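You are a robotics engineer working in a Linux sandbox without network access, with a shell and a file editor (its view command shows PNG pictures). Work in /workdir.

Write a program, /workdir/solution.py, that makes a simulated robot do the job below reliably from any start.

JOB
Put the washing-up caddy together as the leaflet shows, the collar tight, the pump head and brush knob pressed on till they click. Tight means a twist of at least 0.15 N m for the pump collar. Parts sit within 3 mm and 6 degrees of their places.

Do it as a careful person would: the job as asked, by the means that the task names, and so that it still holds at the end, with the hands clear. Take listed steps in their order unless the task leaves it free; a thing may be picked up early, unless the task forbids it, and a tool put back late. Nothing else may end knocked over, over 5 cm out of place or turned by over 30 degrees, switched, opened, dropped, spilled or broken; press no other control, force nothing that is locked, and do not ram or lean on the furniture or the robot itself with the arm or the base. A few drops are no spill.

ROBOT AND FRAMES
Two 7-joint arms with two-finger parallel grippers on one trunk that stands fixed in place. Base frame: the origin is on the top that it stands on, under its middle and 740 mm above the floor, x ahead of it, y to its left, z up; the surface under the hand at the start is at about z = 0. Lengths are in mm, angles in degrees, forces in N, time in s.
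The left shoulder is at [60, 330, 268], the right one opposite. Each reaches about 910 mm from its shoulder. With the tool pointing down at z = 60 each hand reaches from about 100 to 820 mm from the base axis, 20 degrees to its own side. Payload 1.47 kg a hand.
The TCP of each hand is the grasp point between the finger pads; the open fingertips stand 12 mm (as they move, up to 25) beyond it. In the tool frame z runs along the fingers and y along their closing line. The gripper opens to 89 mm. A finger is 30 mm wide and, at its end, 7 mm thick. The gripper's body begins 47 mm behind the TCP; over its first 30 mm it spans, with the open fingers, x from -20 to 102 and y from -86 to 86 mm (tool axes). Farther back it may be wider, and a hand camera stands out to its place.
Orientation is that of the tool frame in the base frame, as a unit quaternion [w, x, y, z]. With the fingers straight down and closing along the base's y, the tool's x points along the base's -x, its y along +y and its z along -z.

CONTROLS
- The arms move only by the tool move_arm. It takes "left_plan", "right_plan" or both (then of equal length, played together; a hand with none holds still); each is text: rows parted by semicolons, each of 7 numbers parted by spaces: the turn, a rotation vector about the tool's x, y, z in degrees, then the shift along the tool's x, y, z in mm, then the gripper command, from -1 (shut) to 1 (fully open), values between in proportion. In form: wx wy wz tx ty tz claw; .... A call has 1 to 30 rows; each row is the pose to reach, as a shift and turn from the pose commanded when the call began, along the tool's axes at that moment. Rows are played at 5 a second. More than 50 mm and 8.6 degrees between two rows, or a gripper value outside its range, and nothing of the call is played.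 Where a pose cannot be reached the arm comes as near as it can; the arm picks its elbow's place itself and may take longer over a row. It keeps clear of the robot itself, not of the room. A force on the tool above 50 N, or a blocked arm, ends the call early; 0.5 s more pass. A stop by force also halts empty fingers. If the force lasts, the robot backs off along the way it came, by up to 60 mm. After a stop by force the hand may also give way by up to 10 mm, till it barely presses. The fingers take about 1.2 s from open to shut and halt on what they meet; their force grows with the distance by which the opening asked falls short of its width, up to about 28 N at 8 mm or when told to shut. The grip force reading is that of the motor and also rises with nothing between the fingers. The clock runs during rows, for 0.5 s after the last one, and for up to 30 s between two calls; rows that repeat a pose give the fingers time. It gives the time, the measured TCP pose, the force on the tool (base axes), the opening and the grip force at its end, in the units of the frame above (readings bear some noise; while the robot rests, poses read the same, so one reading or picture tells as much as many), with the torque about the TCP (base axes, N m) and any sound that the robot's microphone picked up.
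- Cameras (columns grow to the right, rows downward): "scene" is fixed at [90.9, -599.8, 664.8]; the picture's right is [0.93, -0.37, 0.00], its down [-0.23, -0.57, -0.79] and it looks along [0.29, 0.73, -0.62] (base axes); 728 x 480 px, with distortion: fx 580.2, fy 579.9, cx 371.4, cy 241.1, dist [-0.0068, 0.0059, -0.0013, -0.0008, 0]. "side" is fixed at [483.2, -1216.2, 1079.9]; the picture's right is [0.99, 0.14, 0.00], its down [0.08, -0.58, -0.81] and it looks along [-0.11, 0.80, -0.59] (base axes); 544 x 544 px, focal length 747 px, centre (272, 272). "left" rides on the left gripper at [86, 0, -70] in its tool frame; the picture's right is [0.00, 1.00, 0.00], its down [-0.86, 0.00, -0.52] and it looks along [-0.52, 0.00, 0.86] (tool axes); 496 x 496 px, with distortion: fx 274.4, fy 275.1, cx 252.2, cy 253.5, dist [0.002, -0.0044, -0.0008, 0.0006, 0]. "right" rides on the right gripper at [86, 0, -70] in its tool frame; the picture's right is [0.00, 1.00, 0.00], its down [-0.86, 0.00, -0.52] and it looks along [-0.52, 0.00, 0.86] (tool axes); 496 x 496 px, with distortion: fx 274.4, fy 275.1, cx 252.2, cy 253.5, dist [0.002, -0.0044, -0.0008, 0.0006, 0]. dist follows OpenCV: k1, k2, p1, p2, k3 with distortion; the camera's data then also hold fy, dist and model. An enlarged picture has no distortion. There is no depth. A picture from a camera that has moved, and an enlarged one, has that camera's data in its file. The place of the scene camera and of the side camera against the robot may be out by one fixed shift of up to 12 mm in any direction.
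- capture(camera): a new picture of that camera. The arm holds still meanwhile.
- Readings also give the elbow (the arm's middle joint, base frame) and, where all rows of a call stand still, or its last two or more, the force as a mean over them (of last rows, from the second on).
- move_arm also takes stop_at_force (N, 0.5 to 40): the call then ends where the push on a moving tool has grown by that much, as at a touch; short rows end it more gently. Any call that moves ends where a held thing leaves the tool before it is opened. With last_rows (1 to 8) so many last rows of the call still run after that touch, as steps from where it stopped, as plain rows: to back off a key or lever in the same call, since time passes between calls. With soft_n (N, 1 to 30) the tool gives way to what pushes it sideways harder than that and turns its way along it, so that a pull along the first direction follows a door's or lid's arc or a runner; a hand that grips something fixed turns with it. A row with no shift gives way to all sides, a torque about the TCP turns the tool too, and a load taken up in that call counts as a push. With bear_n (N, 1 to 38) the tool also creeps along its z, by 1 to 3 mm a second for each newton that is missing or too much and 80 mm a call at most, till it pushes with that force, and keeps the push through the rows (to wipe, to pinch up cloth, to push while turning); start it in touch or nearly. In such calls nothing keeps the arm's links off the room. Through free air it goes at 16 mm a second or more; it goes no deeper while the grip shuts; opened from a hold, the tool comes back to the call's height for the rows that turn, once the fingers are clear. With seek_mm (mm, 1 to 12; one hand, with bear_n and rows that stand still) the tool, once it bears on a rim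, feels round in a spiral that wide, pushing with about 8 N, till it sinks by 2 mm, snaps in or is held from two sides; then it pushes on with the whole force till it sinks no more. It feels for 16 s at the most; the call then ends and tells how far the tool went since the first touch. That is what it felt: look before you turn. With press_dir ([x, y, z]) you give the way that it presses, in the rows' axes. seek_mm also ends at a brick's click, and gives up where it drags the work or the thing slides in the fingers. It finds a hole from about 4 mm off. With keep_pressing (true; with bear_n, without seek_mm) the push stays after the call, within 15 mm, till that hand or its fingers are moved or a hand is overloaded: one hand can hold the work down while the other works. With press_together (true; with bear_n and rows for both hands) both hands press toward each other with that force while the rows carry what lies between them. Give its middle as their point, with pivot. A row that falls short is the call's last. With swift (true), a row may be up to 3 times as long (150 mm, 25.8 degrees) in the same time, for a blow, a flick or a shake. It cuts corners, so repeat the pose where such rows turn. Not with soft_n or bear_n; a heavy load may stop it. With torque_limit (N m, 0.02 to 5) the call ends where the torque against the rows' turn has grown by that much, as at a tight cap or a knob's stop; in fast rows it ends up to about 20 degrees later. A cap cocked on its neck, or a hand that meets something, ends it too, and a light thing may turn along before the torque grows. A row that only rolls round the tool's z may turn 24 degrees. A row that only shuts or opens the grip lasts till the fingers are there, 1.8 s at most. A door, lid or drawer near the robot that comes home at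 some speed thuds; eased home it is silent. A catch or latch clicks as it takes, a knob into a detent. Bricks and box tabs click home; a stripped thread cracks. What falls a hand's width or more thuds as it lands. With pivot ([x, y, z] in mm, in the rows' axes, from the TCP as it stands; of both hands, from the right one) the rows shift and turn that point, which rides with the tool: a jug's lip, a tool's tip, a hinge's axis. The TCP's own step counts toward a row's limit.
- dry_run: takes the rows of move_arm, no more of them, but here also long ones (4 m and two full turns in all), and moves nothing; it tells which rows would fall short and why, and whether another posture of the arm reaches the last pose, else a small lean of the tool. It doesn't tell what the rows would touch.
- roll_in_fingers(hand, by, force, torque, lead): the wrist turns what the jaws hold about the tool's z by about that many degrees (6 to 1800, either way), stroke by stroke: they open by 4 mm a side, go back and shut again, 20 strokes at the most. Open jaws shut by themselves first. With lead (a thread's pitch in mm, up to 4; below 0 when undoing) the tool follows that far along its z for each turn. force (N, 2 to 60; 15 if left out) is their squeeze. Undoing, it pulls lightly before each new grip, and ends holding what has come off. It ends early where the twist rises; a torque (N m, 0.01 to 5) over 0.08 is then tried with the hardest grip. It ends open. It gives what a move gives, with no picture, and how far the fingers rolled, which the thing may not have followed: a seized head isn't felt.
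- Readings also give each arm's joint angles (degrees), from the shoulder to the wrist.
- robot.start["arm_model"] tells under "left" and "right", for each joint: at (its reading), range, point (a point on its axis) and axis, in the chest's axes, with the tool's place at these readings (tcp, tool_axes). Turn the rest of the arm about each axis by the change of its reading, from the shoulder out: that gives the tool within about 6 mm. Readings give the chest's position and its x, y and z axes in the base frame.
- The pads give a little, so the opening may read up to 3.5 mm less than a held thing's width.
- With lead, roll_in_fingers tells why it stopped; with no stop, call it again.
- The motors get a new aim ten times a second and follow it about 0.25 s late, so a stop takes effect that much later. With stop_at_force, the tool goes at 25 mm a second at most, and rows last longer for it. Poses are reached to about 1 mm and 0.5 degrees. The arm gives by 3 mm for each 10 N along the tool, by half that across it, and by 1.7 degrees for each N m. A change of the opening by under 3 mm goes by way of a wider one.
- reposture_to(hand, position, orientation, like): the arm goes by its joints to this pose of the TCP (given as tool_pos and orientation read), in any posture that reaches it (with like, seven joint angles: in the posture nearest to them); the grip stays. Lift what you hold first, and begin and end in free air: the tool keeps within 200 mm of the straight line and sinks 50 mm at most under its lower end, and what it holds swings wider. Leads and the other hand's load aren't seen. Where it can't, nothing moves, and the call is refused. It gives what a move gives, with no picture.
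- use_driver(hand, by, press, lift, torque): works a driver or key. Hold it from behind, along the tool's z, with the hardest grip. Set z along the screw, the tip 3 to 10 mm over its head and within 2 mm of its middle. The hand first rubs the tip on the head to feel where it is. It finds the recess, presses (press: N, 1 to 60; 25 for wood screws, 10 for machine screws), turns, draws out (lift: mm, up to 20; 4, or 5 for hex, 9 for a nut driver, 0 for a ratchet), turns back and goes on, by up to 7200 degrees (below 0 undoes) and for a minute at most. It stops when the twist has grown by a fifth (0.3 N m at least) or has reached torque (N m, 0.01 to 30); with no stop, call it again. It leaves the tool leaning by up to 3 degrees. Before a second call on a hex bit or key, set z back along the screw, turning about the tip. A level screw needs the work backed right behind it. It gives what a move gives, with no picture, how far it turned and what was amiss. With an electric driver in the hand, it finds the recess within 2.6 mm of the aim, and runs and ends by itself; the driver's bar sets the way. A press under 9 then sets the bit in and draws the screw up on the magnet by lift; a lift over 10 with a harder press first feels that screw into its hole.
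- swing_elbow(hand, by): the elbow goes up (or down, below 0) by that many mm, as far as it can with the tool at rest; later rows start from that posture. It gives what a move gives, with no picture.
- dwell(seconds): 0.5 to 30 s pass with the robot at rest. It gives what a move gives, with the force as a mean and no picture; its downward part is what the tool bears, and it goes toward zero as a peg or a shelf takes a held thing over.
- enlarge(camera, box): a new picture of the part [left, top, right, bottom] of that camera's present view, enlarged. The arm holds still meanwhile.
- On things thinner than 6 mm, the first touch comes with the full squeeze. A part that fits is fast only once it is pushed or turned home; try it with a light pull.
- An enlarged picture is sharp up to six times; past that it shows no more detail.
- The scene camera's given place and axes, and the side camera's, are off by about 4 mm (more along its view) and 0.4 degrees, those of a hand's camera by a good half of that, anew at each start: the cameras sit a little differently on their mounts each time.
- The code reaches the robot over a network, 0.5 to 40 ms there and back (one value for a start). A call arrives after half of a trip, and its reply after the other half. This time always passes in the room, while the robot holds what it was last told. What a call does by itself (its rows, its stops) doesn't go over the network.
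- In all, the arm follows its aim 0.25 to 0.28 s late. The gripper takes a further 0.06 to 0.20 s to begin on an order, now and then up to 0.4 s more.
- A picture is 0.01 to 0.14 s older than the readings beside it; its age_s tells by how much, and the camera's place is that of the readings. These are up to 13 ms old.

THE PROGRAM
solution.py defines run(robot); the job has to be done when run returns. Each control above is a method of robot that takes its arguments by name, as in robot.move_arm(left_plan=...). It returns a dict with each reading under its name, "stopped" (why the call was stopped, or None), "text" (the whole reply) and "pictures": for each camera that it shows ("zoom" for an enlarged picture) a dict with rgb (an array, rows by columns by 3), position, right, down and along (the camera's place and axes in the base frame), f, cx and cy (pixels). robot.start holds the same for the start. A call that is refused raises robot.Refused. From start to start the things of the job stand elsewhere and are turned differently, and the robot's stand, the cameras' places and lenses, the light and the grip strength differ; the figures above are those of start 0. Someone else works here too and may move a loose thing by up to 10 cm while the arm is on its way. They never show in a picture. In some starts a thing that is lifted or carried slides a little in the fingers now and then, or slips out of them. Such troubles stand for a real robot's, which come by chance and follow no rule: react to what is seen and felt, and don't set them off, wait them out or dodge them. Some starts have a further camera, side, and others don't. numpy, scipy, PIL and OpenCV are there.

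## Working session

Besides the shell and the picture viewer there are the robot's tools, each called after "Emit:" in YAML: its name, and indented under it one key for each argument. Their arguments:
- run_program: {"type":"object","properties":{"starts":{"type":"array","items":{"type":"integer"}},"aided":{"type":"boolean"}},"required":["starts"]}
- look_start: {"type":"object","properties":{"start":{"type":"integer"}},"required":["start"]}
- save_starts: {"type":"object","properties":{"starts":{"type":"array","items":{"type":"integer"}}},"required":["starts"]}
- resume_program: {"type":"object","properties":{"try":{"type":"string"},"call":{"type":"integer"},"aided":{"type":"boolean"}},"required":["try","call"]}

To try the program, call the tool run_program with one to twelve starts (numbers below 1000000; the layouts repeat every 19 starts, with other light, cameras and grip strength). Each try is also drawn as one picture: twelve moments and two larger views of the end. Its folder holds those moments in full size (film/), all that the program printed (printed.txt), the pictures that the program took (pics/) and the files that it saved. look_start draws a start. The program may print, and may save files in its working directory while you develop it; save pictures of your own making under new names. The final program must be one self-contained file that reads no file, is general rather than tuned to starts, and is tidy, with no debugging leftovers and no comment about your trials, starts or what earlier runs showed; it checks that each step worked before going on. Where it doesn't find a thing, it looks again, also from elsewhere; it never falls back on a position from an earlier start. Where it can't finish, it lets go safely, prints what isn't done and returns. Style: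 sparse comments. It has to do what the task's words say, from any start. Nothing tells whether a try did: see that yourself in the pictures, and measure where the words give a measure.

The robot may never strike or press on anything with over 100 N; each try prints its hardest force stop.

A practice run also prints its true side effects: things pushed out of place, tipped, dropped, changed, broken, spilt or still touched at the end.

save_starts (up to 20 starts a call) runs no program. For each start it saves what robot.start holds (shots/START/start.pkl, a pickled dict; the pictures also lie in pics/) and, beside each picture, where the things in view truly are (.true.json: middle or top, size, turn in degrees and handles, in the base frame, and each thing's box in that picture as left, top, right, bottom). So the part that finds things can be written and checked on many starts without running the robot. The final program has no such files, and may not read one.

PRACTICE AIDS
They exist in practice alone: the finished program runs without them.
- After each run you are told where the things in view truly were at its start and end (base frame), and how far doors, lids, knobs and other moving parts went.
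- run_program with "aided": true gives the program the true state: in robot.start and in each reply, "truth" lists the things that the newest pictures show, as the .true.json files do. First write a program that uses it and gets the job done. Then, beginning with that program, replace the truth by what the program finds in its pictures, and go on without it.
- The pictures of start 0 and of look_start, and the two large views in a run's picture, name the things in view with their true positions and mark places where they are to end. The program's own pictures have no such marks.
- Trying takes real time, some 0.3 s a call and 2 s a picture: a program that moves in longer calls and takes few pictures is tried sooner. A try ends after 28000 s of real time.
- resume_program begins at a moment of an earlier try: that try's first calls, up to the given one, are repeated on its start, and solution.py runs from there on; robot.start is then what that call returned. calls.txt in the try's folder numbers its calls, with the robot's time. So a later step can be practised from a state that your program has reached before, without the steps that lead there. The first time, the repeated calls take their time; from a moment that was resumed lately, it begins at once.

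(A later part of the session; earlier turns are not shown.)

```bash
cd /workdir && cat src/10_geom.py src/20_kin.py src/25_solid.py src/30_mesh.py
```

```text
import collections
import copy
import functools
import itertools

import cv2
import numpy as np
from scipy import ndimage
from scipy.optimize import least_squares
from scipy.sparse.csgraph import dijkstra
from scipy.spatial.transform import Rotation

X, Y, Z = np.eye(3)
HANDS = ('left', 'right')


# ---------------------------------------------------------------- geometry

def dot(a, b):
    return np.einsum('...i,...i', a, b)


def cross(a, b):
    a, b = np.asarray(a), np.asarray(b)
    return a.take([1, 2, 0], -1) * b.take([2, 0, 1], -1) - a.take([2, 0, 1], -1) * b.take([1, 2, 0], -1)


def length(v):
    return np.sqrt(dot(v, v))


def unit(v):
    v = np.asarray(v, float)
    return v / (length(v)[..., None] + 1e-12)


def rot(axis, degrees):
    """Rotation matrices about one axis, for one angle or an array of them."""
    a = np.radians(np.asarray(degrees, float))[..., None, None]
    k = cross(np.eye(3), unit(axis))
    return np.eye(3) + np.sin(a) * k + (1 - np.cos(a)) * (k @ k)


def rotvec(R):
    return Rotation.from_matrix(R).as_rotvec(degrees=True)


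def from_rotvec(w):
    return Rotation.from_rotvec(w, degrees=True).as_matrix()


def pose(p=(0, 0, 0), R=np.eye(3)):
    p, R = np.asarray(p, float), np.asarray(R, float)
    T = np.zeros(np.broadcast_shapes(p.shape[:-1], R.shape[:-2]) + (4, 4))
    T[..., :3, :3], T[..., :3, 3], T[..., 3, 3] = R, p, 1
    return T


def turn(axis, degrees):
    return pose(R=rot(axis, degrees))


def inv(T):
    R = np.swapaxes(T[..., :3, :3], -1, -2)
    return pose(-(R @ T[..., :3, 3:])[..., 0], R)


def apply(T, points):
    return np.asarray(points, float) @ np.swapaxes(T[..., :3, :3], -1, -2) + (
        T[..., None, :3, 3] if T.ndim > 2 else T[:3, 3])


def shifted(T, v):
    return pose(T[..., :3, 3] + v, T[..., :3, :3])


def angle(a, b):
    return np.degrees(np.arccos(np.clip(np.sum(unit(a) * unit(b), -1), -1, 1)))


def wrap(degrees, period=360):
    return (degrees + period / 2) % period - period / 2


def heading(v):
    return np.degrees(np.arctan2(v[1], v[0]))


def align(a, b):
    """The smallest rotation that takes direction a to direction b."""
    axis = cross(a, b)
    if length(axis) < 1e-9:
        axis = cross(a, [0.6, 0.64, 0.48])
    return rot(axis, angle(a, b))


def gap(A, B):
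    """Distance and angle between two poses."""
    return length(A[:3, 3] - B[:3, 3]), length(rotvec(A[:3, :3].T @ B[:3, :3]))


def between(A, B, s):
    return pose(A[:3, 3] + s * (B[:3, 3] - A[:3, 3]), A[:3, :3] @ from_rotvec(s * rotvec(A[:3, :3].T @ B[:3, :3])))


def about(point, R):
    """Turns about a point."""
    return pose(point - R @ point, R)


def lattice(*axes):
    return np.stack(np.meshgrid(*axes, indexing='ij'), -1).reshape(-1, len(axes))


def steps(half, step):
    return np.arange(-int(half / step), int(half / step) + 1) * step


def orthonormal(R):
    u, _, vt = np.linalg.svd(R)
    return u @ vt


DOWN = np.diag([-1.0, 1.0, -1.0])
CAMERA = pose([85.8, 0, -70.6], from_rotvec([-24.4, -24.4, 87.6]))


# ---------------------------------------------------------------- kinematics

def swing(axis, a, b):
    """The turn about axis that brings a nearest to b."""
    along = (a @ axis) * (b @ axis)
    return np.degrees(np.arctan2(cross(a, b) @ axis, np.sum(a * b, -1) - along))


def swing_twice(u, v, a, b, sign):
    """Turns about the square axes u and v (v first) that take a to b, and where they exist."""
    a, b = unit(a), unit(b)
    rest = 1 - (b @ u) ** 2 - (a @ v) ** 2
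    c = (b @ u)[..., None] * u + (a @ v)[..., None] * v + (sign * np.sqrt(np.abs(rest)))[..., None] * cross(u, v)
    return swing(u, c, b), swing(v, a, c), rest > 0


class Chain:
    """One arm as seven screw axes in the base frame."""

    def __init__(self, model, chest):
        self.zero = np.array(model['at'], float)
        self.low, self.high = np.array(model['range'], float).T
        self.points = apply(chest, model['point'])
        self.axes = unit(np.array(model['axis']) @ chest[:3, :3].T)
        self.tool = chest @ pose(model['tcp'], orthonormal(np.array(model['tool_axes']).T))
        self.shoulder, self.elbow, self.wrist = self.points[[1, 3, 5]]
        self.twists = pose(cross(self.points, self.axes), cross(np.eye(3), self.axes[:, None])) - np.diag([0, 0, 0, 1])

    def joint(self, i, change):
        a = np.radians(change)[..., None, None]
        return np.eye(4) + np.sin(a) * self.twists[i] + (1 - np.cos(a)) * (self.twists[i] @ self.twists[i])

    def links(self, q):
        turns = self.joint(slice(7), np.asarray(q, float) - self.zero)
        return list(itertools.accumulate(np.moveaxis(turns, -3, 0), np.matmul))

    def forward(self, q):
        return self.links(q)[-1] @ self.tool

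    def jacobian(self, q):
        """The tool's pose, and how it changes with each joint."""
        links = np.stack(self.links(q), -3)
        tool = links[..., 6, :, :] @ self.tool
        axes = dot(links[..., :3, :3], self.axes[:, None])
        points = dot(links[..., :3, :3], self.points[:, None]) + links[..., :3, 3]
        shift = np.radians(cross(axes, tool[..., None, :3, 3] - points))
        return tool, np.swapaxes(np.concatenate([shift, axes], -1), -1, -2)

    def postures(self, T, step=5.0):
        """All postures that reach T, sampled along the last joint."""
        last = np.repeat(np.arange(self.low[6] + 2, self.high[6], step) - self.zero[6], 4)
        wrist_sign, shoulder_sign = np.resize([1, -1], len(last)), np.resize([1, 1, -1, -1], len(last))
        A = T @ inv(self.tool) @ self.joint(6, -last)
        reach = length(apply(A, [self.wrist])[:, 0] - self.shoulder)
        axis = self.axes[3]
        upper, fore = self.shoulder - self.elbow, self.wrist - self.elbow
        cos = (upper @ upper + fore @ fore - reach ** 2) / (2 * length(upper) * length(fore))
        now = swing(axis, upper, fore)
        d4 = np.sign(now) * np.degrees(np.arccos(np.clip(cos, -1, 1))) - now
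        a = apply(inv(A), [self.shoulder])[:, 0] - self.wrist
        b = apply(self.joint(3, -d4), [self.shoulder])[:, 0] - self.wrist
        d5, d6, ok = swing_twice(self.axes[4], self.axes[5], a, b, wrist_sign)
        R = A[:, :3, :3] @ np.swapaxes(rot(axis, d4) @ rot(self.axes[4], d5) @ rot(self.axes[5], d6), 1, 2)
        d1, d2, ok2 = swing_twice(self.axes[0], self.axes[1], np.tile(self.axes[2], (len(last), 1)),
                                  R @ self.axes[2], shoulder_sign)
        R = np.swapaxes(rot(self.axes[0], d1) @ rot(self.axes[1], d2), 1, 2) @ R
        d3 = swing(self.axes[2], axis, R @ axis)
        middle = (self.low + self.high) / 2
        q = middle + wrap(np.stack([d1, d2, d3, d4, d5, d6, last], 1) + self.zero - middle)
        return q[ok & ok2 & (np.abs(cos) < 1) & (self.margin(q) > 0)]

    def margin(self, q):
        return np.minimum(q - self.low, self.high - q).min(-1)

    def follow(self, q, T, steps=4):
        """The postures that the least joint motion leads to when the tool goes straight to T."""
        q = np.array(q, float)
        for left in list(range(steps, 0, -1)) + [1]:
            now, J = self.jacobian(q)
            error = np.concatenate([(T - now)[..., :3, 3], rotvec((T @ inv(now))[..., :3, :3])], -1) / left
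            Jt = np.swapaxes(J, -1, -2)
            q = q + (Jt @ np.linalg.solve(J @ Jt + 1e-3 * np.eye(6), error[..., None]))[..., 0]
        return q


# ---------------------------------------------------------------- collision shapes

class Solids:
    """Convex pieces, each a box swept by a disc in its xy plane and by a ball."""

    def __init__(self, frames=np.zeros((0, 4, 4)), sizes=()):
        self.frames, self.sizes = np.asarray(frames, float), np.reshape(sizes, (-1, 5)).astype(float)
        self.half = self.sizes[:, :3] + self.sizes[:, 3:4] * [1, 1, 0] + self.sizes[:, 4:]

    def __add__(self, other):
        lead = np.broadcast_shapes(self.frames.shape[:-3], other.frames.shape[:-3])
        frames = [np.broadcast_to(s.frames, lead + s.frames.shape[-3:]) for s in (self, other)]
        return Solids(np.concatenate(frames, -3), np.vstack([self.sizes, other.sizes]))

    def at(self, T):
        return Solids(T[..., None, :, :] @ self.frames, self.sizes)

    def grown(self, by):
        return Solids(self.frames, self.sizes + [0, 0, 0, 0, by])

    def clearance(self, other, limit=40.0):
        """A lower bound of the distance to the other solids, for each placing of these."""
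        lead = self.frames.shape[:-3]
        if not self.frames.size or not other.frames.size:
            return np.full(lead, float(limit))
        mine, back = self.frames.reshape(-1, len(self.sizes), 4, 4), inv(other.frames)
        local = np.moveaxis(apply(back, mine[..., :3, 3].reshape(-1, 3)), 0, 1)
        far = length(np.maximum(np.abs(local) - other.half, 0)).reshape(len(mine), -1, len(other.sizes))
        pairs = np.array(np.nonzero(far < length(self.half)[:, None] + limit))
        result = np.full(len(mine), float(limit))
        for k, i, j in np.array_split(pairs, pairs.shape[1] // 2000 + 1, 1):
            np.minimum.at(result, k, separation(back[j] @ mine[k, i], self.sizes[i], other.sizes[j]))
        return result.reshape(lead)

    def hides(self, eye, points):
        """Which of the points are out of sight from eye; the camera's own housing does not count."""
        back = inv(self.frames)
        start = apply(back, [eye])
        run = apply(back, points) - start + 1e-9
        a, b = (-self.half[:, None] - start) / run, (self.half[:, None] - start) / run
        enter = np.maximum(np.minimum(a, b).max(2), 30 / length(points - eye))
        leave = np.minimum(np.maximum(a, b).min(2), 1)
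        i, j = np.nonzero(enter < leave)
        share = enter[i, j, None] + (leave - enter)[i, j, None] * np.linspace(0, 1, 7)
        out = np.maximum(np.abs(start[i] + share[..., None] * run[i, j, None]) - self.sizes[i, None, :3], 0)
        across = np.maximum(np.hypot(out[..., 0], out[..., 1]) - self.sizes[i, 3:4], 0)
        hidden = np.zeros(len(points), bool)
        hidden[j[(np.hypot(across, out[..., 2]) <= self.sizes[i, 4:] + 1e-6).any(1)]] = True
        return hidden


def separation(T, a, b):
    """The widest gap along a few axes between pieces a, placed at T, and pieces b at the origin."""
    R, p = T[:, :3, :3], T[:, :3, 3]
    own = np.swapaxes(R, 1, 2)
    near = p
    for _ in range(3):
        far = np.clip(near, -b[:, :3], b[:, :3])
        near = p + np.einsum('nij,nj->ni', R, np.clip(np.einsum('nij,nj->ni', own, far - p), -a[:, :3], a[:, :3]))
    link = near - far
    round_a = link - own[:, 2] * np.sum(link * own[:, 2], 1, keepdims=True)
    axes = unit(np.concatenate([own, np.broadcast_to(np.eye(3), own.shape),
                                cross(own[:, :, None], np.eye(3)).reshape(-1, 9, 3),
                                np.stack([link, link * [1, 1, 0], round_a], 1)], 1) + 1e-9)
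    width = 0
    for n, size in ((np.abs(axes @ R), a), (np.abs(axes), b)):
        width = width + (n @ size[:, :3, None])[..., 0] + np.hypot(n[..., 0], n[..., 1]) * size[:, 3:4] + size[:, 4:]
    return (np.abs(axes @ p[..., None])[..., 0] - width).max(1)


def box(low, high, corner=0.0):
    half = np.abs(np.subtract(high, low)) / 2
    return Solids([pose(np.add(low, high) / 2)], [*(half - [corner, corner, 0]), corner, 0])


def drum(radius, low, high):
    return box([-radius, -radius, low], [radius, radius, high], radius)


def rod(a, b, radius):
    run = np.subtract(b, a)
    return Solids([pose(np.add(a, b) / 2, align(Z, run))], [0, 0, length(run) / 2, 0, radius])


def joined(solids):
    return sum(solids, Solids())


def tip_reach(opening):
    """How far the fingertips stand beyond the TCP."""
    return np.sqrt(55 ** 2 - (opening / 2 - 9) ** 2) - 30


@functools.lru_cache(None)
def finger_solids(opening):
    y, tip = opening / 2, tip_reach(opening)
    one = box([-15, y, tip - 42], [15, y + 7, tip]) + box([-10, y + 1, tip - 45], [10, y + 13, tip - 6])
    return one + one.at(turn(Z, 180))


@functools.lru_cache(None)
def palm_solids(opening):
    y, tip = opening / 2, tip_reach(opening)
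    links = (box([-16, y + 3, tip - 56], [16, y + 20, tip - 36]) + box([-14, y - 2, -75], [14, y + 33, tip - 50])
             + box([-12, 30, -100], [12, 54 + 0.74 * y, -40 - 0.35 * y]))
    return (links + links.at(turn(Z, 180)) + box([-21, -45, -100], [28, 45, -46], 8)
            + box([-37, -51, -152], [38, 51, -90], 22) + box([-57, -18, -119], [-30, 18, -78])
            + box([-15, -15, -30], [15, 15, 0]).at(CAMERA) + rod([90, 0, -85], [37, 0, -120], 9)
            + box([-39, -54, -182], [39, 54, -150], 30))


def hand_solids(opening):
    return finger_solids(round(opening)) + palm_solids(round(opening))


def link_solids(chain):
    """Solids for the links that follow some of the joints, as they stand at the chain's zero."""
    point, axis = chain.points, chain.axes
    fore, down = axis[4] * np.sign(axis[4] @ (point[5] - point[3])), chain.tool[:3, 2]
    return {1: rod(point[1] - 60 * axis[1], point[1] + 60 * axis[1], 60) + rod(point[1], point[2], 62),
            3: rod(point[3] - 55 * axis[3], point[3] + 55 * axis[3], 62) + rod(point[3], point[5] - 240 * fore, 60),
            4: rod(point[5] - 260 * fore, point[5] - 150 * fore, 48)
            + rod(point[5] - 150 * fore - 15 * axis[5], point[5] - 55 * axis[5], 46)
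            + rod(point[5] - 55 * axis[5], point[5] + 10 * axis[5], 44),
            5: rod(point[6] - 65 * down, point[6] - 110 * down, 42) + rod(point[5], point[6] - 90 * down, 42)}


# ---------------------------------------------------------------- shapes

def loft(rings, bottom=True, top=True):
    """Triangles through rings of equally many points, listed from bottom to top, anticlockwise."""
    rings = np.asarray(rings, float)
    n, m = rings.shape[:2]
    i, j = np.meshgrid(np.arange(n - 1), np.arange(m), indexing='ij')
    a, b = (i * m + j).ravel(), (i * m + (j + 1) % m).ravel()
    k = np.arange(1, m - 1)
    faces = [np.stack([a, b, b + m], 1), np.stack([a, b + m, a + m], 1)]
    faces += bottom * [np.stack([0 * k, k + 1, k], 1)] + top * [np.stack([0 * k, k, k + 1], 1) + (n - 1) * m]
    return rings.reshape(-1, 3)[np.concatenate(faces)]


def lathe(profile, closed=True, sides=24):
    a = np.arange(sides) * 2 * np.pi / sides
    k = 2 / (1 + np.cos(np.pi / sides))
    return loft([np.stack([k * r * np.cos(a), k * r * np.sin(a), z + 0 * a], 1) for r, z in profile], closed, closed)


def outline(half_x, half_y, corner, z):
    a = np.radians([0, 30, 60, 90]) if corner else np.zeros(1)
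    return np.concatenate([np.stack([sx * (half_x - corner) + corner * np.cos(a + k * np.pi / 2),
                                     sy * (half_y - corner) + corner * np.sin(a + k * np.pi / 2), z + 0 * a], 1)
                           for k, (sx, sy) in enumerate([(1, 1), (-1, 1), (-1, -1), (1, -1)])])


def block(low, high, corner=0.0, edge=0.0, top=True):
    """A box with rounded upright edges (corner) and rounded top and bottom edges (edge)."""
    middle, half = np.add(low, high) / 2, np.subtract(high, low) / 2
    a = np.radians([0, 30, 60, 90]) if edge else np.zeros(1)
    levels = list(zip(edge * (1 - np.sin(a)), half[2] - edge * (1 - np.cos(a))))
    levels = [(inset, -z) for inset, z in levels] + levels[::-1]
    return middle + loft([outline(half[0] - inset, half[1] - inset, corner and max(corner - inset, 0.05), z)
                          for inset, z in levels], top=top)


def tube(path, radius, sides=12):
    """A round bar along a path in the yz plane."""
    path = np.asarray(path, float)
    legs = unit(np.diff(path, axis=0))
    across = cross(unit(np.vstack([legs[:1], legs]) + np.vstack([legs, legs[-1:]])), X)
    a = np.arange(sides)[:, None] * 2 * np.pi / sides
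    return loft([p + radius * (np.cos(a) * X + np.sin(a) * n) for p, n in zip(path, across)])


class Mesh:
    """Triangles, and the edges among them that show in a picture: creases and outlines."""

    def __init__(self, *pieces, marks=(), crease=40):
        triangles = np.concatenate(pieces)
        self.vertices, faces = np.unique(np.round(triangles.reshape(-1, 3), 4), axis=0, return_inverse=True)
        self.faces = faces.reshape(-1, 3)
        self.normals = unit(cross(triangles[:, 1] - triangles[:, 0], triangles[:, 2] - triangles[:, 0]))
        self.planes = dot(self.normals, triangles[:, 0])
        pairs = np.sort(self.faces[:, [[0, 1], [1, 2], [2, 0]]].reshape(-1, 2), 1)
        order = np.lexsort(pairs.T)
        same = np.flatnonzero((pairs[order[1:]] == pairs[order[:-1]]).all(1))
        sides = np.stack([order[same], order[same + 1]], 1) // 3
        bend = angle(self.normals[sides[:, 0]], self.normals[sides[:, 1]])
        self.edges = self.vertices[pairs[order[same]][bend > 1]]
        self.sides, self.sharp = sides[bend > 1], bend[bend > 1] > crease
        self.marks = np.concatenate([np.stack([m, np.roll(m, -1, 0)], 1) for m in marks] or [np.zeros((0, 2, 3))])
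        self.middle = (self.vertices.min(0) + self.vertices.max(0)) / 2
        self.radius = length(self.vertices - self.middle).max()

    def facing(self, eye):
        return self.normals @ eye > self.planes

    def hides(self, eye, points, slack=0.4):
        """Which of the points lie behind this shape, seen from eye."""
        front = self.facing(eye)
        corners = (self.vertices - eye)[self.faces[front]]
        walls = unit(cross(corners[:, [1, 2, 0]], corners)).astype(np.float32)
        ways = unit(points - eye)
        inside = ways.astype(np.float32) @ walls.transpose(1, 2, 0) > -1e-6
        i, j = np.nonzero(inside[0] & inside[1] & inside[2])
        normals = self.normals[front][j]
        under = self.planes[front][j] - dot(points[i], normals)
        hidden = np.zeros(len(points), bool)
        hidden[i[under > slack * np.maximum(-dot(ways[i], normals), 0.25)]] = True
        return hidden

    def contour(self, eye, count):
        """Up to count visible edge points, and their directions."""
        front = self.facing(eye)[self.sides]
        rim = front[:, 0] != front[:, 1]
        shown = rim | self.sharp & front[:, 0]
        edges = np.concatenate([self.edges[shown], self.marks])
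        runs = edges[:, 1] - edges[:, 0]
        lengths = length(cross(runs, unit(edges[:, 0] - eye))) + 1e-9
        ends = np.cumsum(lengths)
        at = (np.arange(count) + 0.5) * ends[-1] / count
        k = np.searchsorted(ends, at)
        points = edges[k, 1] - runs[k] * ((ends[k] - at) / lengths[k])[:, None]
        seen = ~self.hides(eye, points)
        return points[seen], unit(runs[k][seen])
```

```bash
cd /workdir && cat src/50_vision.py; cat dev/st.py dev/note.py dev/drop.py dev/drops.json
```

```text
# ---------------------------------------------------------------- pictures

CHANNELS = np.array([[0.33, 0.33, 0.33], [1.2, -1.2, 0], [0, 1.2, -1.2]], np.float32)


def sample(image, pixels, border=cv2.BORDER_CONSTANT):
    return cv2.remap(image, pixels.astype(np.float32), None, cv2.INTER_LINEAR, borderMode=border)


def octave(pixels):
    return 2 ** (round(2 * np.log2(max(pixels, 1))) / 2)


class View:
    """A picture from a hand's camera, and the parts of the robot that stood in its way."""

    def __init__(self, picture, arm, blinds):
        self.rgb, self.f, self.centre = picture['rgb'], picture['f'], np.array([picture['cx'], picture['cy']])
        axes = np.transpose([picture[name] for name in ('right', 'down', 'along')])
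        self.given = pose(picture['position'], orthonormal(axes))
        self.arm, self.blinds = arm, blinds

    @property
    def pose(self):
        return self.arm.offset @ self.given @ self.arm.mount

    @property
    def eye(self):
        return self.pose[:3, 3]

    def project(self, points):
        T = self.pose
        seen = (points - T[:3, 3]) @ T[:3, :3]
        return seen[..., :2] / np.maximum(seen[..., 2:], 1) * self.f + self.centre, seen[..., 2]

    def normals(self, points, directions):
        along = unit(self.project(points + 0.01 * directions)[0] - self.project(points)[0])
        return along[:, ::-1] * [1, -1]

    def frames(self, points, margin=2):
        pixels, depth = self.project(points)
        last = np.array(self.rgb.shape[1::-1]) - 1
        return (depth > 30) & (pixels > margin).all(-1) & (pixels < last - margin).all(-1)

    def shows(self, points, others):
        """Which of the points are in the picture and hidden neither by the robot nor by the other things."""
        shown = self.frames(points)
        if shown.any():
            shown[shown] = ~self.blinds.hides(self.eye, points[shown])
        for other in others:
            eye, local = apply(inv(other.pose), self.eye), apply(inv(other.pose), points)
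            near = shown & (length(cross(unit(local - eye), other.mesh.middle - eye)) < other.mesh.radius)
            if near.any():
                shown[near] = ~other.mesh.hides(eye, local[near])
        return shown

    def contour(self, thing, T, count, others):
        points, directions = thing.mesh.contour(apply(inv(T), self.eye), count)
        shown = self.shows(apply(T, points), others)
        return points[shown], directions[shown]

    @functools.lru_cache(24)
    def smooth(self, pixels):
        return cv2.GaussianBlur(self.rgb.astype(np.float32), (0, 0), 0.6 * pixels)

    @functools.lru_cache(60)
    def grain(self, pixels):
        """Edges within that distance, as the cosine and sine of twice their normal's angle; and a plane of ones."""
        fine = max(1.0, pixels / 2)
        image = np.log(self.smooth(fine) + 20) @ CHANNELS.T
        dx, dy = (cv2.Sobel(image, -1, *way, scale=fine / 4) for way in ((1, 0), (0, 1)))
        tensor = np.dstack([(dx * dx - dy * dy).sum(2), 2 * (dx * dy).sum(2), (dx * dx + dy * dy).sum(2)])
        tensor = cv2.GaussianBlur(tensor, (0, 0), 0.7 * pixels)
        tensor[..., :2] /= tensor[..., 2:] + 0.09 ** 2
        tensor[..., 2] = 1
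        return tensor

    def colours(self):
        logs = np.log(self.smooth(1.5) + 4)
        return np.dstack([logs[..., 0] - logs[..., 1], logs[..., 1] - logs[..., 2], logs.mean(2)])

    @functools.lru_cache(40)
    def tinted(self, tint):
        """Pixels to the nearest tint: (log red/green, log green/blue, spread, least and most log brightness)."""
        colours = self.colours() - self.arm.table_colour
        near = length(colours[..., :2] - tint[:2]) < tint[2]
        near &= (colours[..., 2] > tint[3]) & (colours[..., 2] < tint[4])
        return cv2.distanceTransform(1 - near.astype(np.uint8), cv2.DIST_L2, 3)

    def edges(self, points, directions, reach):
        """The picture's edges within reach of these: their pixels, normals and weights."""
        pixels, depth = self.project(points)
        normals = self.normals(points, directions)
        span = reach * self.f / np.median(depth)
        step = max(0.7, span / 8)
        count = max(3, int(np.ceil(span / step))) + 1
        across = np.arange(-count - 1, count + 2)
        along = np.array([-1.5, 0, 1.5]) * max(step, 1)
        grid = (pixels[:, None, None] + normals[:, None, None] * (across * step)[:, None, None]
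                + (normals[:, ::-1] * [1, -1])[:, None, None] * along[:, None])
        profile = sample(self.smooth(octave(step)), grid.reshape(len(points), -1, 2), cv2.BORDER_REPLICATE)
        profile = profile.reshape(len(points), -1, 3, 3).mean(2)
        slope = length((profile[:, 2:] - profile[:, :-2]) @ CHANNELS.T) / (profile.mean((1, 2))[:, None] + 25)
        a, b, c = slope[:, :-2], slope[:, 1:-1], slope[:, 2:]
        peak = (b >= a) & (b > c)
        offset = across[2:-2] + np.where(peak, 0.5 * (a - c) / np.minimum(a - 2 * b + c, -1e-9), 0)
        strength = peak * b / (b + 0.12)
        best = np.arange(len(points)), np.argmax(strength * np.exp(-0.5 * (offset / (0.6 * count)) ** 2), 1)
        return pixels + normals * (offset[best] * step)[:, None], normals, strength[best]


def doubled(normals):
    return np.stack([normals[:, 0] ** 2 - normals[:, 1] ** 2, 2 * normals[:, 0] * normals[:, 1]], 1)


# ---------------------------------------------------------------- fitting shapes to pictures

FREE = np.diag(1 / np.array([8, 8, 8, 15, 15, 15]) ** 2)
RESTING = np.diag(1 / np.array([8, 8, 0.05, 0.1, 0.1, 15]) ** 2)


def refine(thing, T, views, others, stiffness=FREE, reach=3.0):
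    """The pose near T at which the thing's edges lie best on the pictures' edges."""
    middle = apply(T, thing.mesh.middle)
    start, change = T, np.zeros(6)
    for now in np.maximum(reach * np.array([1, 0.8, 0.6, 0.45, 0.3, 0.2, 0.15]), 0.6):
        rows = []
        for view in views:
            points, directions = view.contour(thing, T, 160, others)
            if len(points) < 5:
                continue
            points, directions = apply(T, points), directions @ T[:3, :3].T
            found, normals, weight = view.edges(points, directions, now)
            pixels, depth = view.project(points)
            push = np.c_[normals, -np.sum(normals * (pixels - view.centre), 1) / view.f] @ view.pose[:3, :3].T
            rows.append(np.c_[push, np.radians(cross(points - middle, push)),
                              np.sum((found - pixels) * normals, 1) * depth / view.f, weight,
                              np.maximum(now / 5, 0.5 * depth / view.f)])
        if not rows:
            break
        rows = np.vstack(rows)
        J, (miss, weight, noise) = rows[:, :6], rows[:, 6:].T
        trust = weight / (4 * noise) ** 2
        for _ in range(4):
            step = np.linalg.solve(J.T @ (J * trust[:, None]) + stiffness, J.T @ (trust * miss) - stiffness @ change)
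            trust = weight / ((4 * noise) ** 2 + 16 * (miss - J @ step) ** 2)
        change = change + step
        T = pose(middle + change[:3], from_rotvec(change[3:])) @ shifted(start, -middle)
    return T


def agreement(thing, T, views, others):
    """How well the thing's edges at T show in the pictures, from 0 to 1."""
    total = count = 0
    for view in views:
        points, directions = view.contour(thing, T, 120, others)
        if len(points):
            points, directions = apply(T, points), directions @ T[:3, :3].T
            pixels, depth = view.project(points)
            grain = sample(view.grain(octave(0.6 * view.f / np.median(depth))), pixels[None])[0]
            total += np.sum(grain[:, :2] * doubled(view.normals(points, directions)))
            count += len(points)
    return total / (count + 10)


def match(thing, views, shapes, spots, step, others):
    """A rough agreement for each of the poses (shapes), shifted to each of the spots, which lie near each other."""
    sums = np.zeros((len(shapes), len(spots), 2), np.float32)
    centre = spots.mean(0)
    middles = spots + apply(shapes[0], thing.mesh.middle)
    close, small = np.ptp(spots, axis=0).max() < 12 * step, thing.mesh.radius < 70
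    for view in views:
        scale = view.f / max(np.median(view.project(middles)[1]), 100)
        if small and not close:
            shown = view.shows(middles, others)
        else:
            shown = view.frames(middles, -(1.0 if close else 0.3) * thing.mesh.radius * scale)
        if not shown.any():
            continue
        grain, camera = view.grain(octave(0.6 * step * scale)), view.pose
        lens = np.array([[view.f, 0, view.centre[0]], [0, view.f, view.centre[1]], Z]) @ camera[:3, :3].T
        shifts = (lens @ (spots[shown] - centre).T).astype(np.float32)
        for k, T in enumerate(shifted(shapes, centre)):
            if close:
                points, directions = view.contour(thing, T, 60 if small else 120, others)
            else:
                points, directions = thing.mesh.contour(apply(inv(T), camera[:3, 3]), 44 if small else 70)
            if not len(points):
                continue
            points, directions = apply(T, points), directions @ T[:3, :3].T
            u, v, w = shifts[:, :, None] + (lens @ (points - camera[:3, 3]).T).astype(np.float32)[:, None]
            found = cv2.remap(grain, u / np.abs(w), v / np.abs(w), cv2.INTER_NEAREST)
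            weights = np.zeros((len(points), 3, 2), np.float32)
            weights[:, :2, 0], weights[:, 2, 1] = doubled(view.normals(points, directions)), 1
            sums[k, shown] += found.reshape(len(found), -1) @ weights.reshape(-1, 2)
    return sums[..., 0] / (sums[..., 1] + 25)


def best_fits(thing, views, others, guesses, stiffness, reach, count):
    """Refines the best few of the scored poses, unlike ones and four a place at most; gives them scored anew."""
    chosen, corners = [], thing.mesh.vertices[::7]
    for _, T in sorted(guesses, key=lambda guess: -guess[0]):
        apart = [np.abs(apply(thing.nearest_twin(other, T) - T, corners)).max() for other in chosen]
        beside = sum(length(apply(other - T, thing.mesh.middle)) < thing.mesh.radius for other in chosen)
        if min(apart, default=np.inf) > 2 * reach and beside < 4:
            chosen.append(T)
            if len(chosen) == count:
                break
    fits = [refine(thing, T, views, others, stiffness, reach) for T in chosen]
    return sorted([(agreement(thing, T, views, others), T) for T in fits], key=lambda fit: -fit[0])


def peaks(scores, shapes, spots, count=30):
    flat = np.argsort(scores, axis=None)[-count:]
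    return [(scores[k, i], shifted(shapes[k], spots[i])) for k, i in zip(*np.unravel_index(flat, scores.shape))]


def track(thing, T, views, others, offsets, step, turns=(np.eye(4),), stiffness=FREE):
    """The score and pose of a thing that is near T, give or take the offsets and turns."""
    shapes = np.array(turns) @ T
    guesses = peaks(match(thing, views, shapes, offsets, step, others), shapes, offsets, 200)
    return best_fits(thing, views, others, [(1, T)] + guesses, stiffness, 1.2 * step, 4)[0]


def calibrate(arms, base, views, others):
    """Corrects the hand cameras' places so that their pictures of the base agree; gives the mean miss that is left."""
    start, sightings = base.pose, []
    for view in views:
        score, T = track(base, start, [view], others, lattice(*3 * [steps(7, 1.75)]), 1.75)
        if score > 0.35:
            points, directions = view.contour(base, T, 400, others)
            sightings.append((view, points, *view.edges(apply(T, points), directions @ T[:3, :3].T, 0.5)))
    if any(sum(seen[0].arm is arm for seen in sightings) < 2 for arm in arms):
        return np.inf
    spread = np.r_[50, 50, 50, np.tile([2, 2, 4, 0.4, 0.4, 0.4, 0.6, 0.6, 0.6, 0.05, 0.05, 0.05], len(arms))]

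    def misses(x):
        base.pose = start @ pose([x[0], x[1], 0], rot(Z, x[2]))
        for arm, (shift, twist, offset, lean) in zip(arms, x[3:].reshape(-1, 4, 3)):
            arm.mount = pose(shift, from_rotvec(twist))
            arm.offset = shifted(about(start[:3, 3], from_rotvec(lean)), offset)
        parts = []
        for view, points, found, normals, weight in sightings:
            pixels, depth = view.project(apply(base.pose, points))
            parts.append(dot(found - pixels, normals) * depth / view.f * weight)
        return np.concatenate(parts)

    def residuals(x, trust):
        return np.r_[misses(x) * trust, x / spread]

    x, trust = np.zeros(len(spread)), 1.0
    for noise in (1.0, 0.3, 0.2):
        x = least_squares(residuals, x, x_scale=spread, args=(trust,), max_nfev=6).x
        trust = 1 / np.hypot(noise, misses(x)) / 4
    return np.abs(misses(x)).mean()
# offline access to saved states: job=state('runs/.../s123.pkl'); views,d=noted('runs/.../n12.pkl')
exec(open('/workdir/dev/env.py').read())
for f in sorted(glob.glob('/workdir/src/[6-9]*.py')): exec(compile(open(f).read(),f,'exec'))
exec(open('/workdir/dev/note.py').read().split('_init,_call,')[0])
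def note(*a,**k): pass
def state(path):
    st=pickle.load(open(path,'rb'))
    class R: start=st['start']
    job=Job(R);_load(job,st);return job
def setq(job,a,q):
    T=a.chain.forward(q);job.reading=dict(job.reading);job.reading[a.hand+'_joint angles']=q;job.reading[a.hand+'_tool_pos']=T[:3,3];job.reading[a.hand+'_orientation']=np.roll(Rotation.from_matrix(T[:3,:3]).as_quat(),1)
def noted(path):
    d=pickle.load(open(path,'rb'));S=Scene();T={t.name:t for t in (*S.fixtures,*S.parts)};V=[]
    for n,p in d['others'].items(): S.put(T[n],p)
    for w in d['views']:
        v=View.__new__(View);a=FakeArm();a.mount,a.offset,a.table_colour,a.hand=w['mount'],w['offset'],w['colour'],w['hand']
        v.rgb,v.f,v.centre,v.given,v.arm,v.blinds=w['rgb'],w['f'],w['centre'],w['given'],a,Solids(w['frames'],w['sizes']);V.append(v)
    return V,T[d['name']],d,S
def show(r): return f'{r.arm.hand[0]} w{r.grasp.width} o{r.opening:.0f} g{r.grasp.cost:.0f} c{r.cost:.0f} z{r.before[:3,2]} q{r.posture.round()}' if r else None
if __name__=='__main__' and len(sys.argv)>2 and sys.argv[0].endswith('st.py'):
    run_=(glob.glob(f'/workdir/runs/{sys.argv[1]}')+glob.glob(f'/workdir/runs/{sys.argv[1]}*'))[0];ims=[]
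    for k in sys.argv[2:]:
        V,th,d,S=noted(f'{run_}/n{k}.pkl')
        ims+=[draw(v,th,d['T'],others=S.others(th)) if d['T'] is not None else v.rgb for v in V]
    mont(ims,'/workdir/v/n.png',min(4,len(ims)),400 if len(ims)>2 else None)


import pickle,time,base64,zlib
np.set_printoptions(precision=1,suppress=True,linewidth=170)
_N=[0];_T0=time.time();_JOB=[None];_STATE=None
def _log(s): open('notes.txt','a').write(s+'\n')
def note(tag,thing=None,score=None,T=None,views=None,was=None,reach=None,text=None):
    job=_JOB[0]
    if not isinstance(thing,Thing): _log(f'# c{job.calls} {tag} {thing} {score} {T}');return
    s=f'#{_N[0]} c{job.calls} {time.time()-_T0:.0f}s {tag} {thing.name} {score:.2f}'
    if T is not None:
        if was is not None:
            if views: T=thing.nearest_twin(T,was)
            s+=f' d{T[:3,3]-was[:3,3]} r{rotvec(T[:3,:3]@was[:3,:3].T)}'
        else: s+=f' {T[:3,3]} z{np.round(T[:3,2]*100).astype(int)} x{heading(T[:3,0]):.0f}'
    if reach: s+=f' {reach.arm.hand} w{reach.grasp.width} tilt{angle(reach.grasp.tool[:3,2],-Z):.0f} c{reach.cost:.0f}'
    if text: s+=' '+text[:80]
    if tag in('lowered','felt','pushed'): s+=' '+' '.join(l[:60] for l in job.reading['text'].split('\n') if 'heard' in l)
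    if tag=='calibrated': s+=str([np.r_[a.mount[:3,3],10*rotvec(a.mount[:3,:3])] for a in job.arms])
    _log(s)
    if views:
        pickle.dump(dict(tag=tag,name=thing.name,T=T,was=was,score=score,others={o.name:o.pose for o in job.scene.others(thing)},views=[dict(rgb=v.rgb,f=v.f,centre=v.centre,given=v.given,mount=v.arm.mount,offset=v.arm.offset,colour=v.arm.table_colour,frames=v.blinds.frames,sizes=v.blinds.sizes,hand=v.arm.hand) for v in views]),open(f'n{_N[0]}.pkl','wb'))
    _N[0]+=1
_PLAIN=(type(None),bool,int,float,str,np.ndarray,np.floating,np.bool_)
def _plain(o): return {k:v for k,v in vars(o).items() if isinstance(v,_PLAIN) or (isinstance(v,list) and all(isinstance(x,_PLAIN) for x in v) and k not in('rests','holds'))}
def _dump(job):
    S=job.scene;start=dict(job.start0);start['pictures']={h:{**start['pictures'][h],'rgb':np.zeros((len(start['pictures'][h]['rgb']),1))} for h in HANDS}
    return dict(start=start,reading={k:v for k,v in job.reading.items() if k!='pictures'},job={k:v for k,v in _plain(job).items()},
        things={t.name:{k:v for k,v in _plain(t).items() if k in('pose','sure','fitted','fast','clicked','tries')} for t in (*S.fixtures,*S.parts)},cloths=(S.cloths.frames,S.cloths.sizes),
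        arms=[(_plain(a),a.part and a.part.name) for a in job.arms])
def _load(job,st):
    S=job.scene;T={t.name:t for t in (*S.fixtures,*S.parts)}
    for n,d in st['things'].items(): vars(T[n]).update(d)
    S.cloths=Solids(*st['cloths']);vars(job).update(st['job']);job.reading=st['reading']
    for a,(d,p) in zip(job.arms,st['arms']): a.aim=a.tool;vars(a).update(d);a.part=T.get(p)
_init,_call,_advance,_stock,_recover=Rig.__init__,Rig.call,Job.advance,Rig.take_stock,Job.recover
def _i(self,robot):
    self.calls=0;_JOB[0]=self
    if _STATE:
        class R: start=_STATE['start']
        _init(self,R);self.robot=robot
    else: _init(self,robot)
    self.start0=self.reading
def _c(self,control,**k):
    r=_call(self,control,**k);self.calls+=1
    extra=[l[:150] for l in r['text'].split('\n') if 'heard' in l or 'reach' in l]
    if [e for e in extra if 'snap' not in e] or (r['stopped'] and 'stop_at_force' not in k): _log(f'   c{self.calls} {control} {str(r["stopped"])[:100]} {extra}')
    open('trace.txt','a').write(f'c{self.calls} {control} '+' '.join(f'{a}={np.round(b,0) if isinstance(b,list) else b}' for a,b in k.items() if 'plan' not in a and a not in('orientation','position'))+''.join(f' | {h[0]} {r[h+"_tool_pos"]} w{r[h+"_width"]} F{r[h+"_force"]}' for h in HANDS if h+'_tool_pos' in r and (k.get('hand')==h or h+'_plan' in k))+(f' STOP {r["stopped"][:60]}' if r['stopped'] else '')+'\n')
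    return r
def _a(self): pickle.dump(_dump(self),open(f's{self.calls}.pkl','wb'));return _advance(self)
def _r(self): pickle.dump(_dump(self),open(f's{self.calls}.pkl','wb'));return _recover(self)
def _s(self):
    if _STATE and not self.calibrated: _load(self,_STATE);self.calibrated=True
    else: _stock(self)
Rig.__init__,Rig.call,Job.advance,Rig.take_stock,Job.recover=_i,_c,_a,_s,_r
_print=print
def print(*a):
    _print(*a);_log('>> '+' '.join(map(str,a)))
import os,json
_START=int(os.getcwd().split('start')[-1].split('_')[0]) if 'start' in os.getcwd() else -1
_DROPS=json.load(open('/workdir/dev/drops.json')).get(str(_START),[]) if not _STATE else []
_rep=Arm.reposture
def _d(self,q,T):
    if self.part and self.part.name in _DROPS and not self.other.part and self.other.parked:
        _DROPS.remove(self.part.name);s=np.random.default_rng(_START+len(_DROPS)).uniform(0.3,1);q=self.joints+s*(q-self.joints)
        _rep(self,q,self.chain.forward(q));_log(f'FORCED DROP {self.part.name} at {self.tool[:3,3]}')
        self.grip(self.width+15);self.grip(0)
    return _rep(self,q,T)
Arm.reposture=_d
{"62": ["bottle", "pump", "knob", "rail"], "63": ["bottle", "pump head", "rail"], "64": ["bottle", "collar", "brush head", "rail"], "65": ["bottle", "pump head", "grate"], "66": ["pump", "collar", "knob"], "67": ["bottle", "pump", "rail"]}
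```

```bash
cd /workdir && for s in 62 67; do echo == $s; cat runs/036_start$s/notes.txt | cut -c1-200 | tail -42 | head -30; ls runs/036_start$s/s*.pkl | tr '\n' ' '; done
```

```text
== 62
#24 c121 602s lowered bottle 1.30 d[-0.1 -0.1  1.3] r[-0.2 -0.1  0.1] 
#25 c122 607s pushed bottle 0.90 d[ 0.1 -0.6  0.9] r[ 0.2 -0.1  0.1] 
#26 c126 619s verify bottle 0.75 d[-0.3  0.3  0.2] r[ 0.   0.2 -0. ]
#27 c126 619s pick pump 1.60 [410.8 179.9 202.9] z[   0    0 -100] x-60 left w12.1 tilt0 c26
#28 c133 638s take pump 0.62 [410.2 180.   18. ] z[  0   0 100] x-0
FORCED DROP pump at [356.  -80.2 244.1]
   c139 move_arm None ['heard: thud']
>> Trying again: the pump slipped out of the fingers
#29 c148 677s search pump 0.63 [ 419.2 -126.6    2.6] z[-37  92  10] x-68
#30 c154 700s confirm pump 0.73 [ 419.3 -127.7    2.6] z[-37  92  10] x-68
>> Trying again: there is no way to grasp the pump
#31 c159 730s search pump 0.64 [ 420.6 -127.4    2.6] z[-38  92  10] x-67
#32 c165 753s confirm pump 0.72 [ 419.1 -128.1    2.6] z[-36  93  10] x-69
>> Trying again: there is no way to grasp the pump
#33 c169 778s search pump 0.64 [ 418.7 -127.7    2.6] z[-37  92  10] x-68
#34 c173 798s confirm pump 0.73 [ 419.6 -127.7    3.1] z[-37  92  10] x-18
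>> Trying again: there is no way to grasp the pump
#35 c177 820s search pump 0.65 [ 419.3 -127.5    2.6] z[-37  92  10] x-68
#36 c182 840s confirm pump 0.77 [ 419.4 -128.1    2.6] z[-37  92  10] x-68
>> Trying again: there is no way to grasp the pump
#37 c186 860s search pump 0.63 [ 419.6 -127.8    2.6] z[-37  92  10] x-68
#38 c190 879s confirm pump 0.73 [ 419.6 -128.2    2.6] z[-37  92  10] x-68
>> Trying again: there is no way to grasp the pump
#39 c195 905s search pump 0.67 [ 419.2 -127.2    2.6] z[-37  92  10] x-68
#40 c200 925s confirm pump 0.75 [ 418.9 -129.1    2.6] z[-36  93  10] x-69
>> Trying again: there is no way to grasp the pump
#41 c205 951s search pump 0.65 [ 419.2 -126.7    2.6] z[-37  92  10] x-68
#42 c212 980s confirm pump 0.72 [ 419.2 -128.2    2.6] z[-36  93  10] x-69
>> Trying again: there is no way to grasp the pump
#43 c217 1014s search pump 0.68 [ 418.7 -128.     2.6] z[-37  93  10] x-68
runs/036_start62/s103.pkl runs/036_start62/s126.pkl runs/036_start62/s137.pkl runs/036_start62/s140.pkl runs/036_start62/s154.pkl runs/036_start62/s165.pkl runs/036_start62/s173.pkl runs/036_start62/s182.pkl runs/036_start62/s190.pkl runs/036_start62/s200.pkl runs/036_start62/s212.pkl runs/036_start62/s221.pkl runs/036_start62/s231.pkl runs/036_start62/s240.pkl runs/036_start62/s250.pkl runs/036_start62/s58.pkl runs/036_start62/s65.pkl runs/036_start62/s68.pkl runs/036_start62/s69.pkl runs/036_start62/s79.pkl runs/036_start62/s89.pkl == 67
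#28 c130 582s lowered bottle 0.40 d[ 0.1 -0.5  0.4] r[-0.1  0.1  0. ] 
#29 c134 593s verify bottle 0.76 d[ 0.9 -0.8  0.1] r[-0.4 -0.5  0. ]
#30 c134 593s pick pump 1.60 [401.9 325.5 202.9] z[   0    0 -100] x75 left w12.1 tilt0 c30
#31 c140 609s take pump 0.64 [402.5 325.4  18. ] z[  0   0 100] x-0
FORCED DROP pump at [361.6 191.7 223.8]
   c146 move_arm None ['heard: thud']
   c147 move_arm None ['heard: thud']
>> Trying again: the pump slipped out of the fingers
#32 c153 644s search pump 0.71 [395.3 277.3   2.6] z[-98 -18  10] x10
#33 c158 664s confirm pump 0.71 [395.1 277.    2.6] z[-98 -18  10] x10
>> Trying again: there is no way to grasp the pump
#34 c164 686s search pump 0.68 [395.8 277.    2.6] z[-98 -18  10] x10
#35 c169 707s confirm pump 0.74 [395.1 276.9   2.6] z[-98 -18  10] x10
>> Trying again: there is no way to grasp the pump
#36 c174 730s search pump 0.68 [395.6 277.    2.6] z[-98 -18  10] x10
#37 c179 750s confirm pump 0.72 [395.3 277.1   2.6] z[-98 -18  10] x10
>> Trying again: there is no way to grasp the pump
#38 c185 778s search pump 0.69 [395.1 277.4   2.6] z[-98 -18  10] x11
#39 c190 800s confirm pump 0.71 [395.1 276.8   2.6] z[-98 -18  10] x10
>> Trying again: there is no way to grasp the pump
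#40 c196 820s search pump 0.67 [395.2 277.2   2.6] z[-98 -18  10] x10
#41 c201 837s confirm pump 0.72 [395.4 276.8   2.6] z[-98 -18  10] x10
>> Trying again: there is no way to grasp the pump
#42 c206 857s search pump 0.68 [395.4 277.2   2.6] z[-98 -18  10] x10
#43 c211 878s confirm pump 0.73 [395.5 277.1   2.6] z[-98 -18  10] x10
>> Trying again: there is no way to grasp the pump
#44 c216 900s search pump 0.70 [395.1 277.2   2.6] z[-98 -18  10] x10
#45 c221 919s confirm pump 0.74 [395.6 277.3   2.6] z[-98 -18  10] x10
>> Trying again: there is no way to grasp the pump
#46 c226 941s search pump 0.69 [395.5 277.    2.6] z[-98 -18  10] x10
runs/036_start67/s109.pkl runs/036_start67/s120.pkl runs/036_start67/s134.pkl runs/036_start67/s144.pkl runs/036_start67/s147.pkl runs/036_start67/s158.pkl runs/036_start67/s169.pkl runs/036_start67/s179.pkl runs/036_start67/s190.pkl runs/036_start67/s201.pkl runs/036_start67/s211.pkl runs/036_start67/s221.pkl runs/036_start67/s231.pkl runs/036_start67/s242.pkl runs/036_start67/s252.pkl runs/036_start67/s262.pkl runs/036_start67/s60.pkl runs/036_start67/s70.pkl runs/036_start67/s73.pkl runs/036_start67/s74.pkl runs/036_start67/s85.pkl runs/036_start67/s92.pkl runs/036_start67/s99.pkl 
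```

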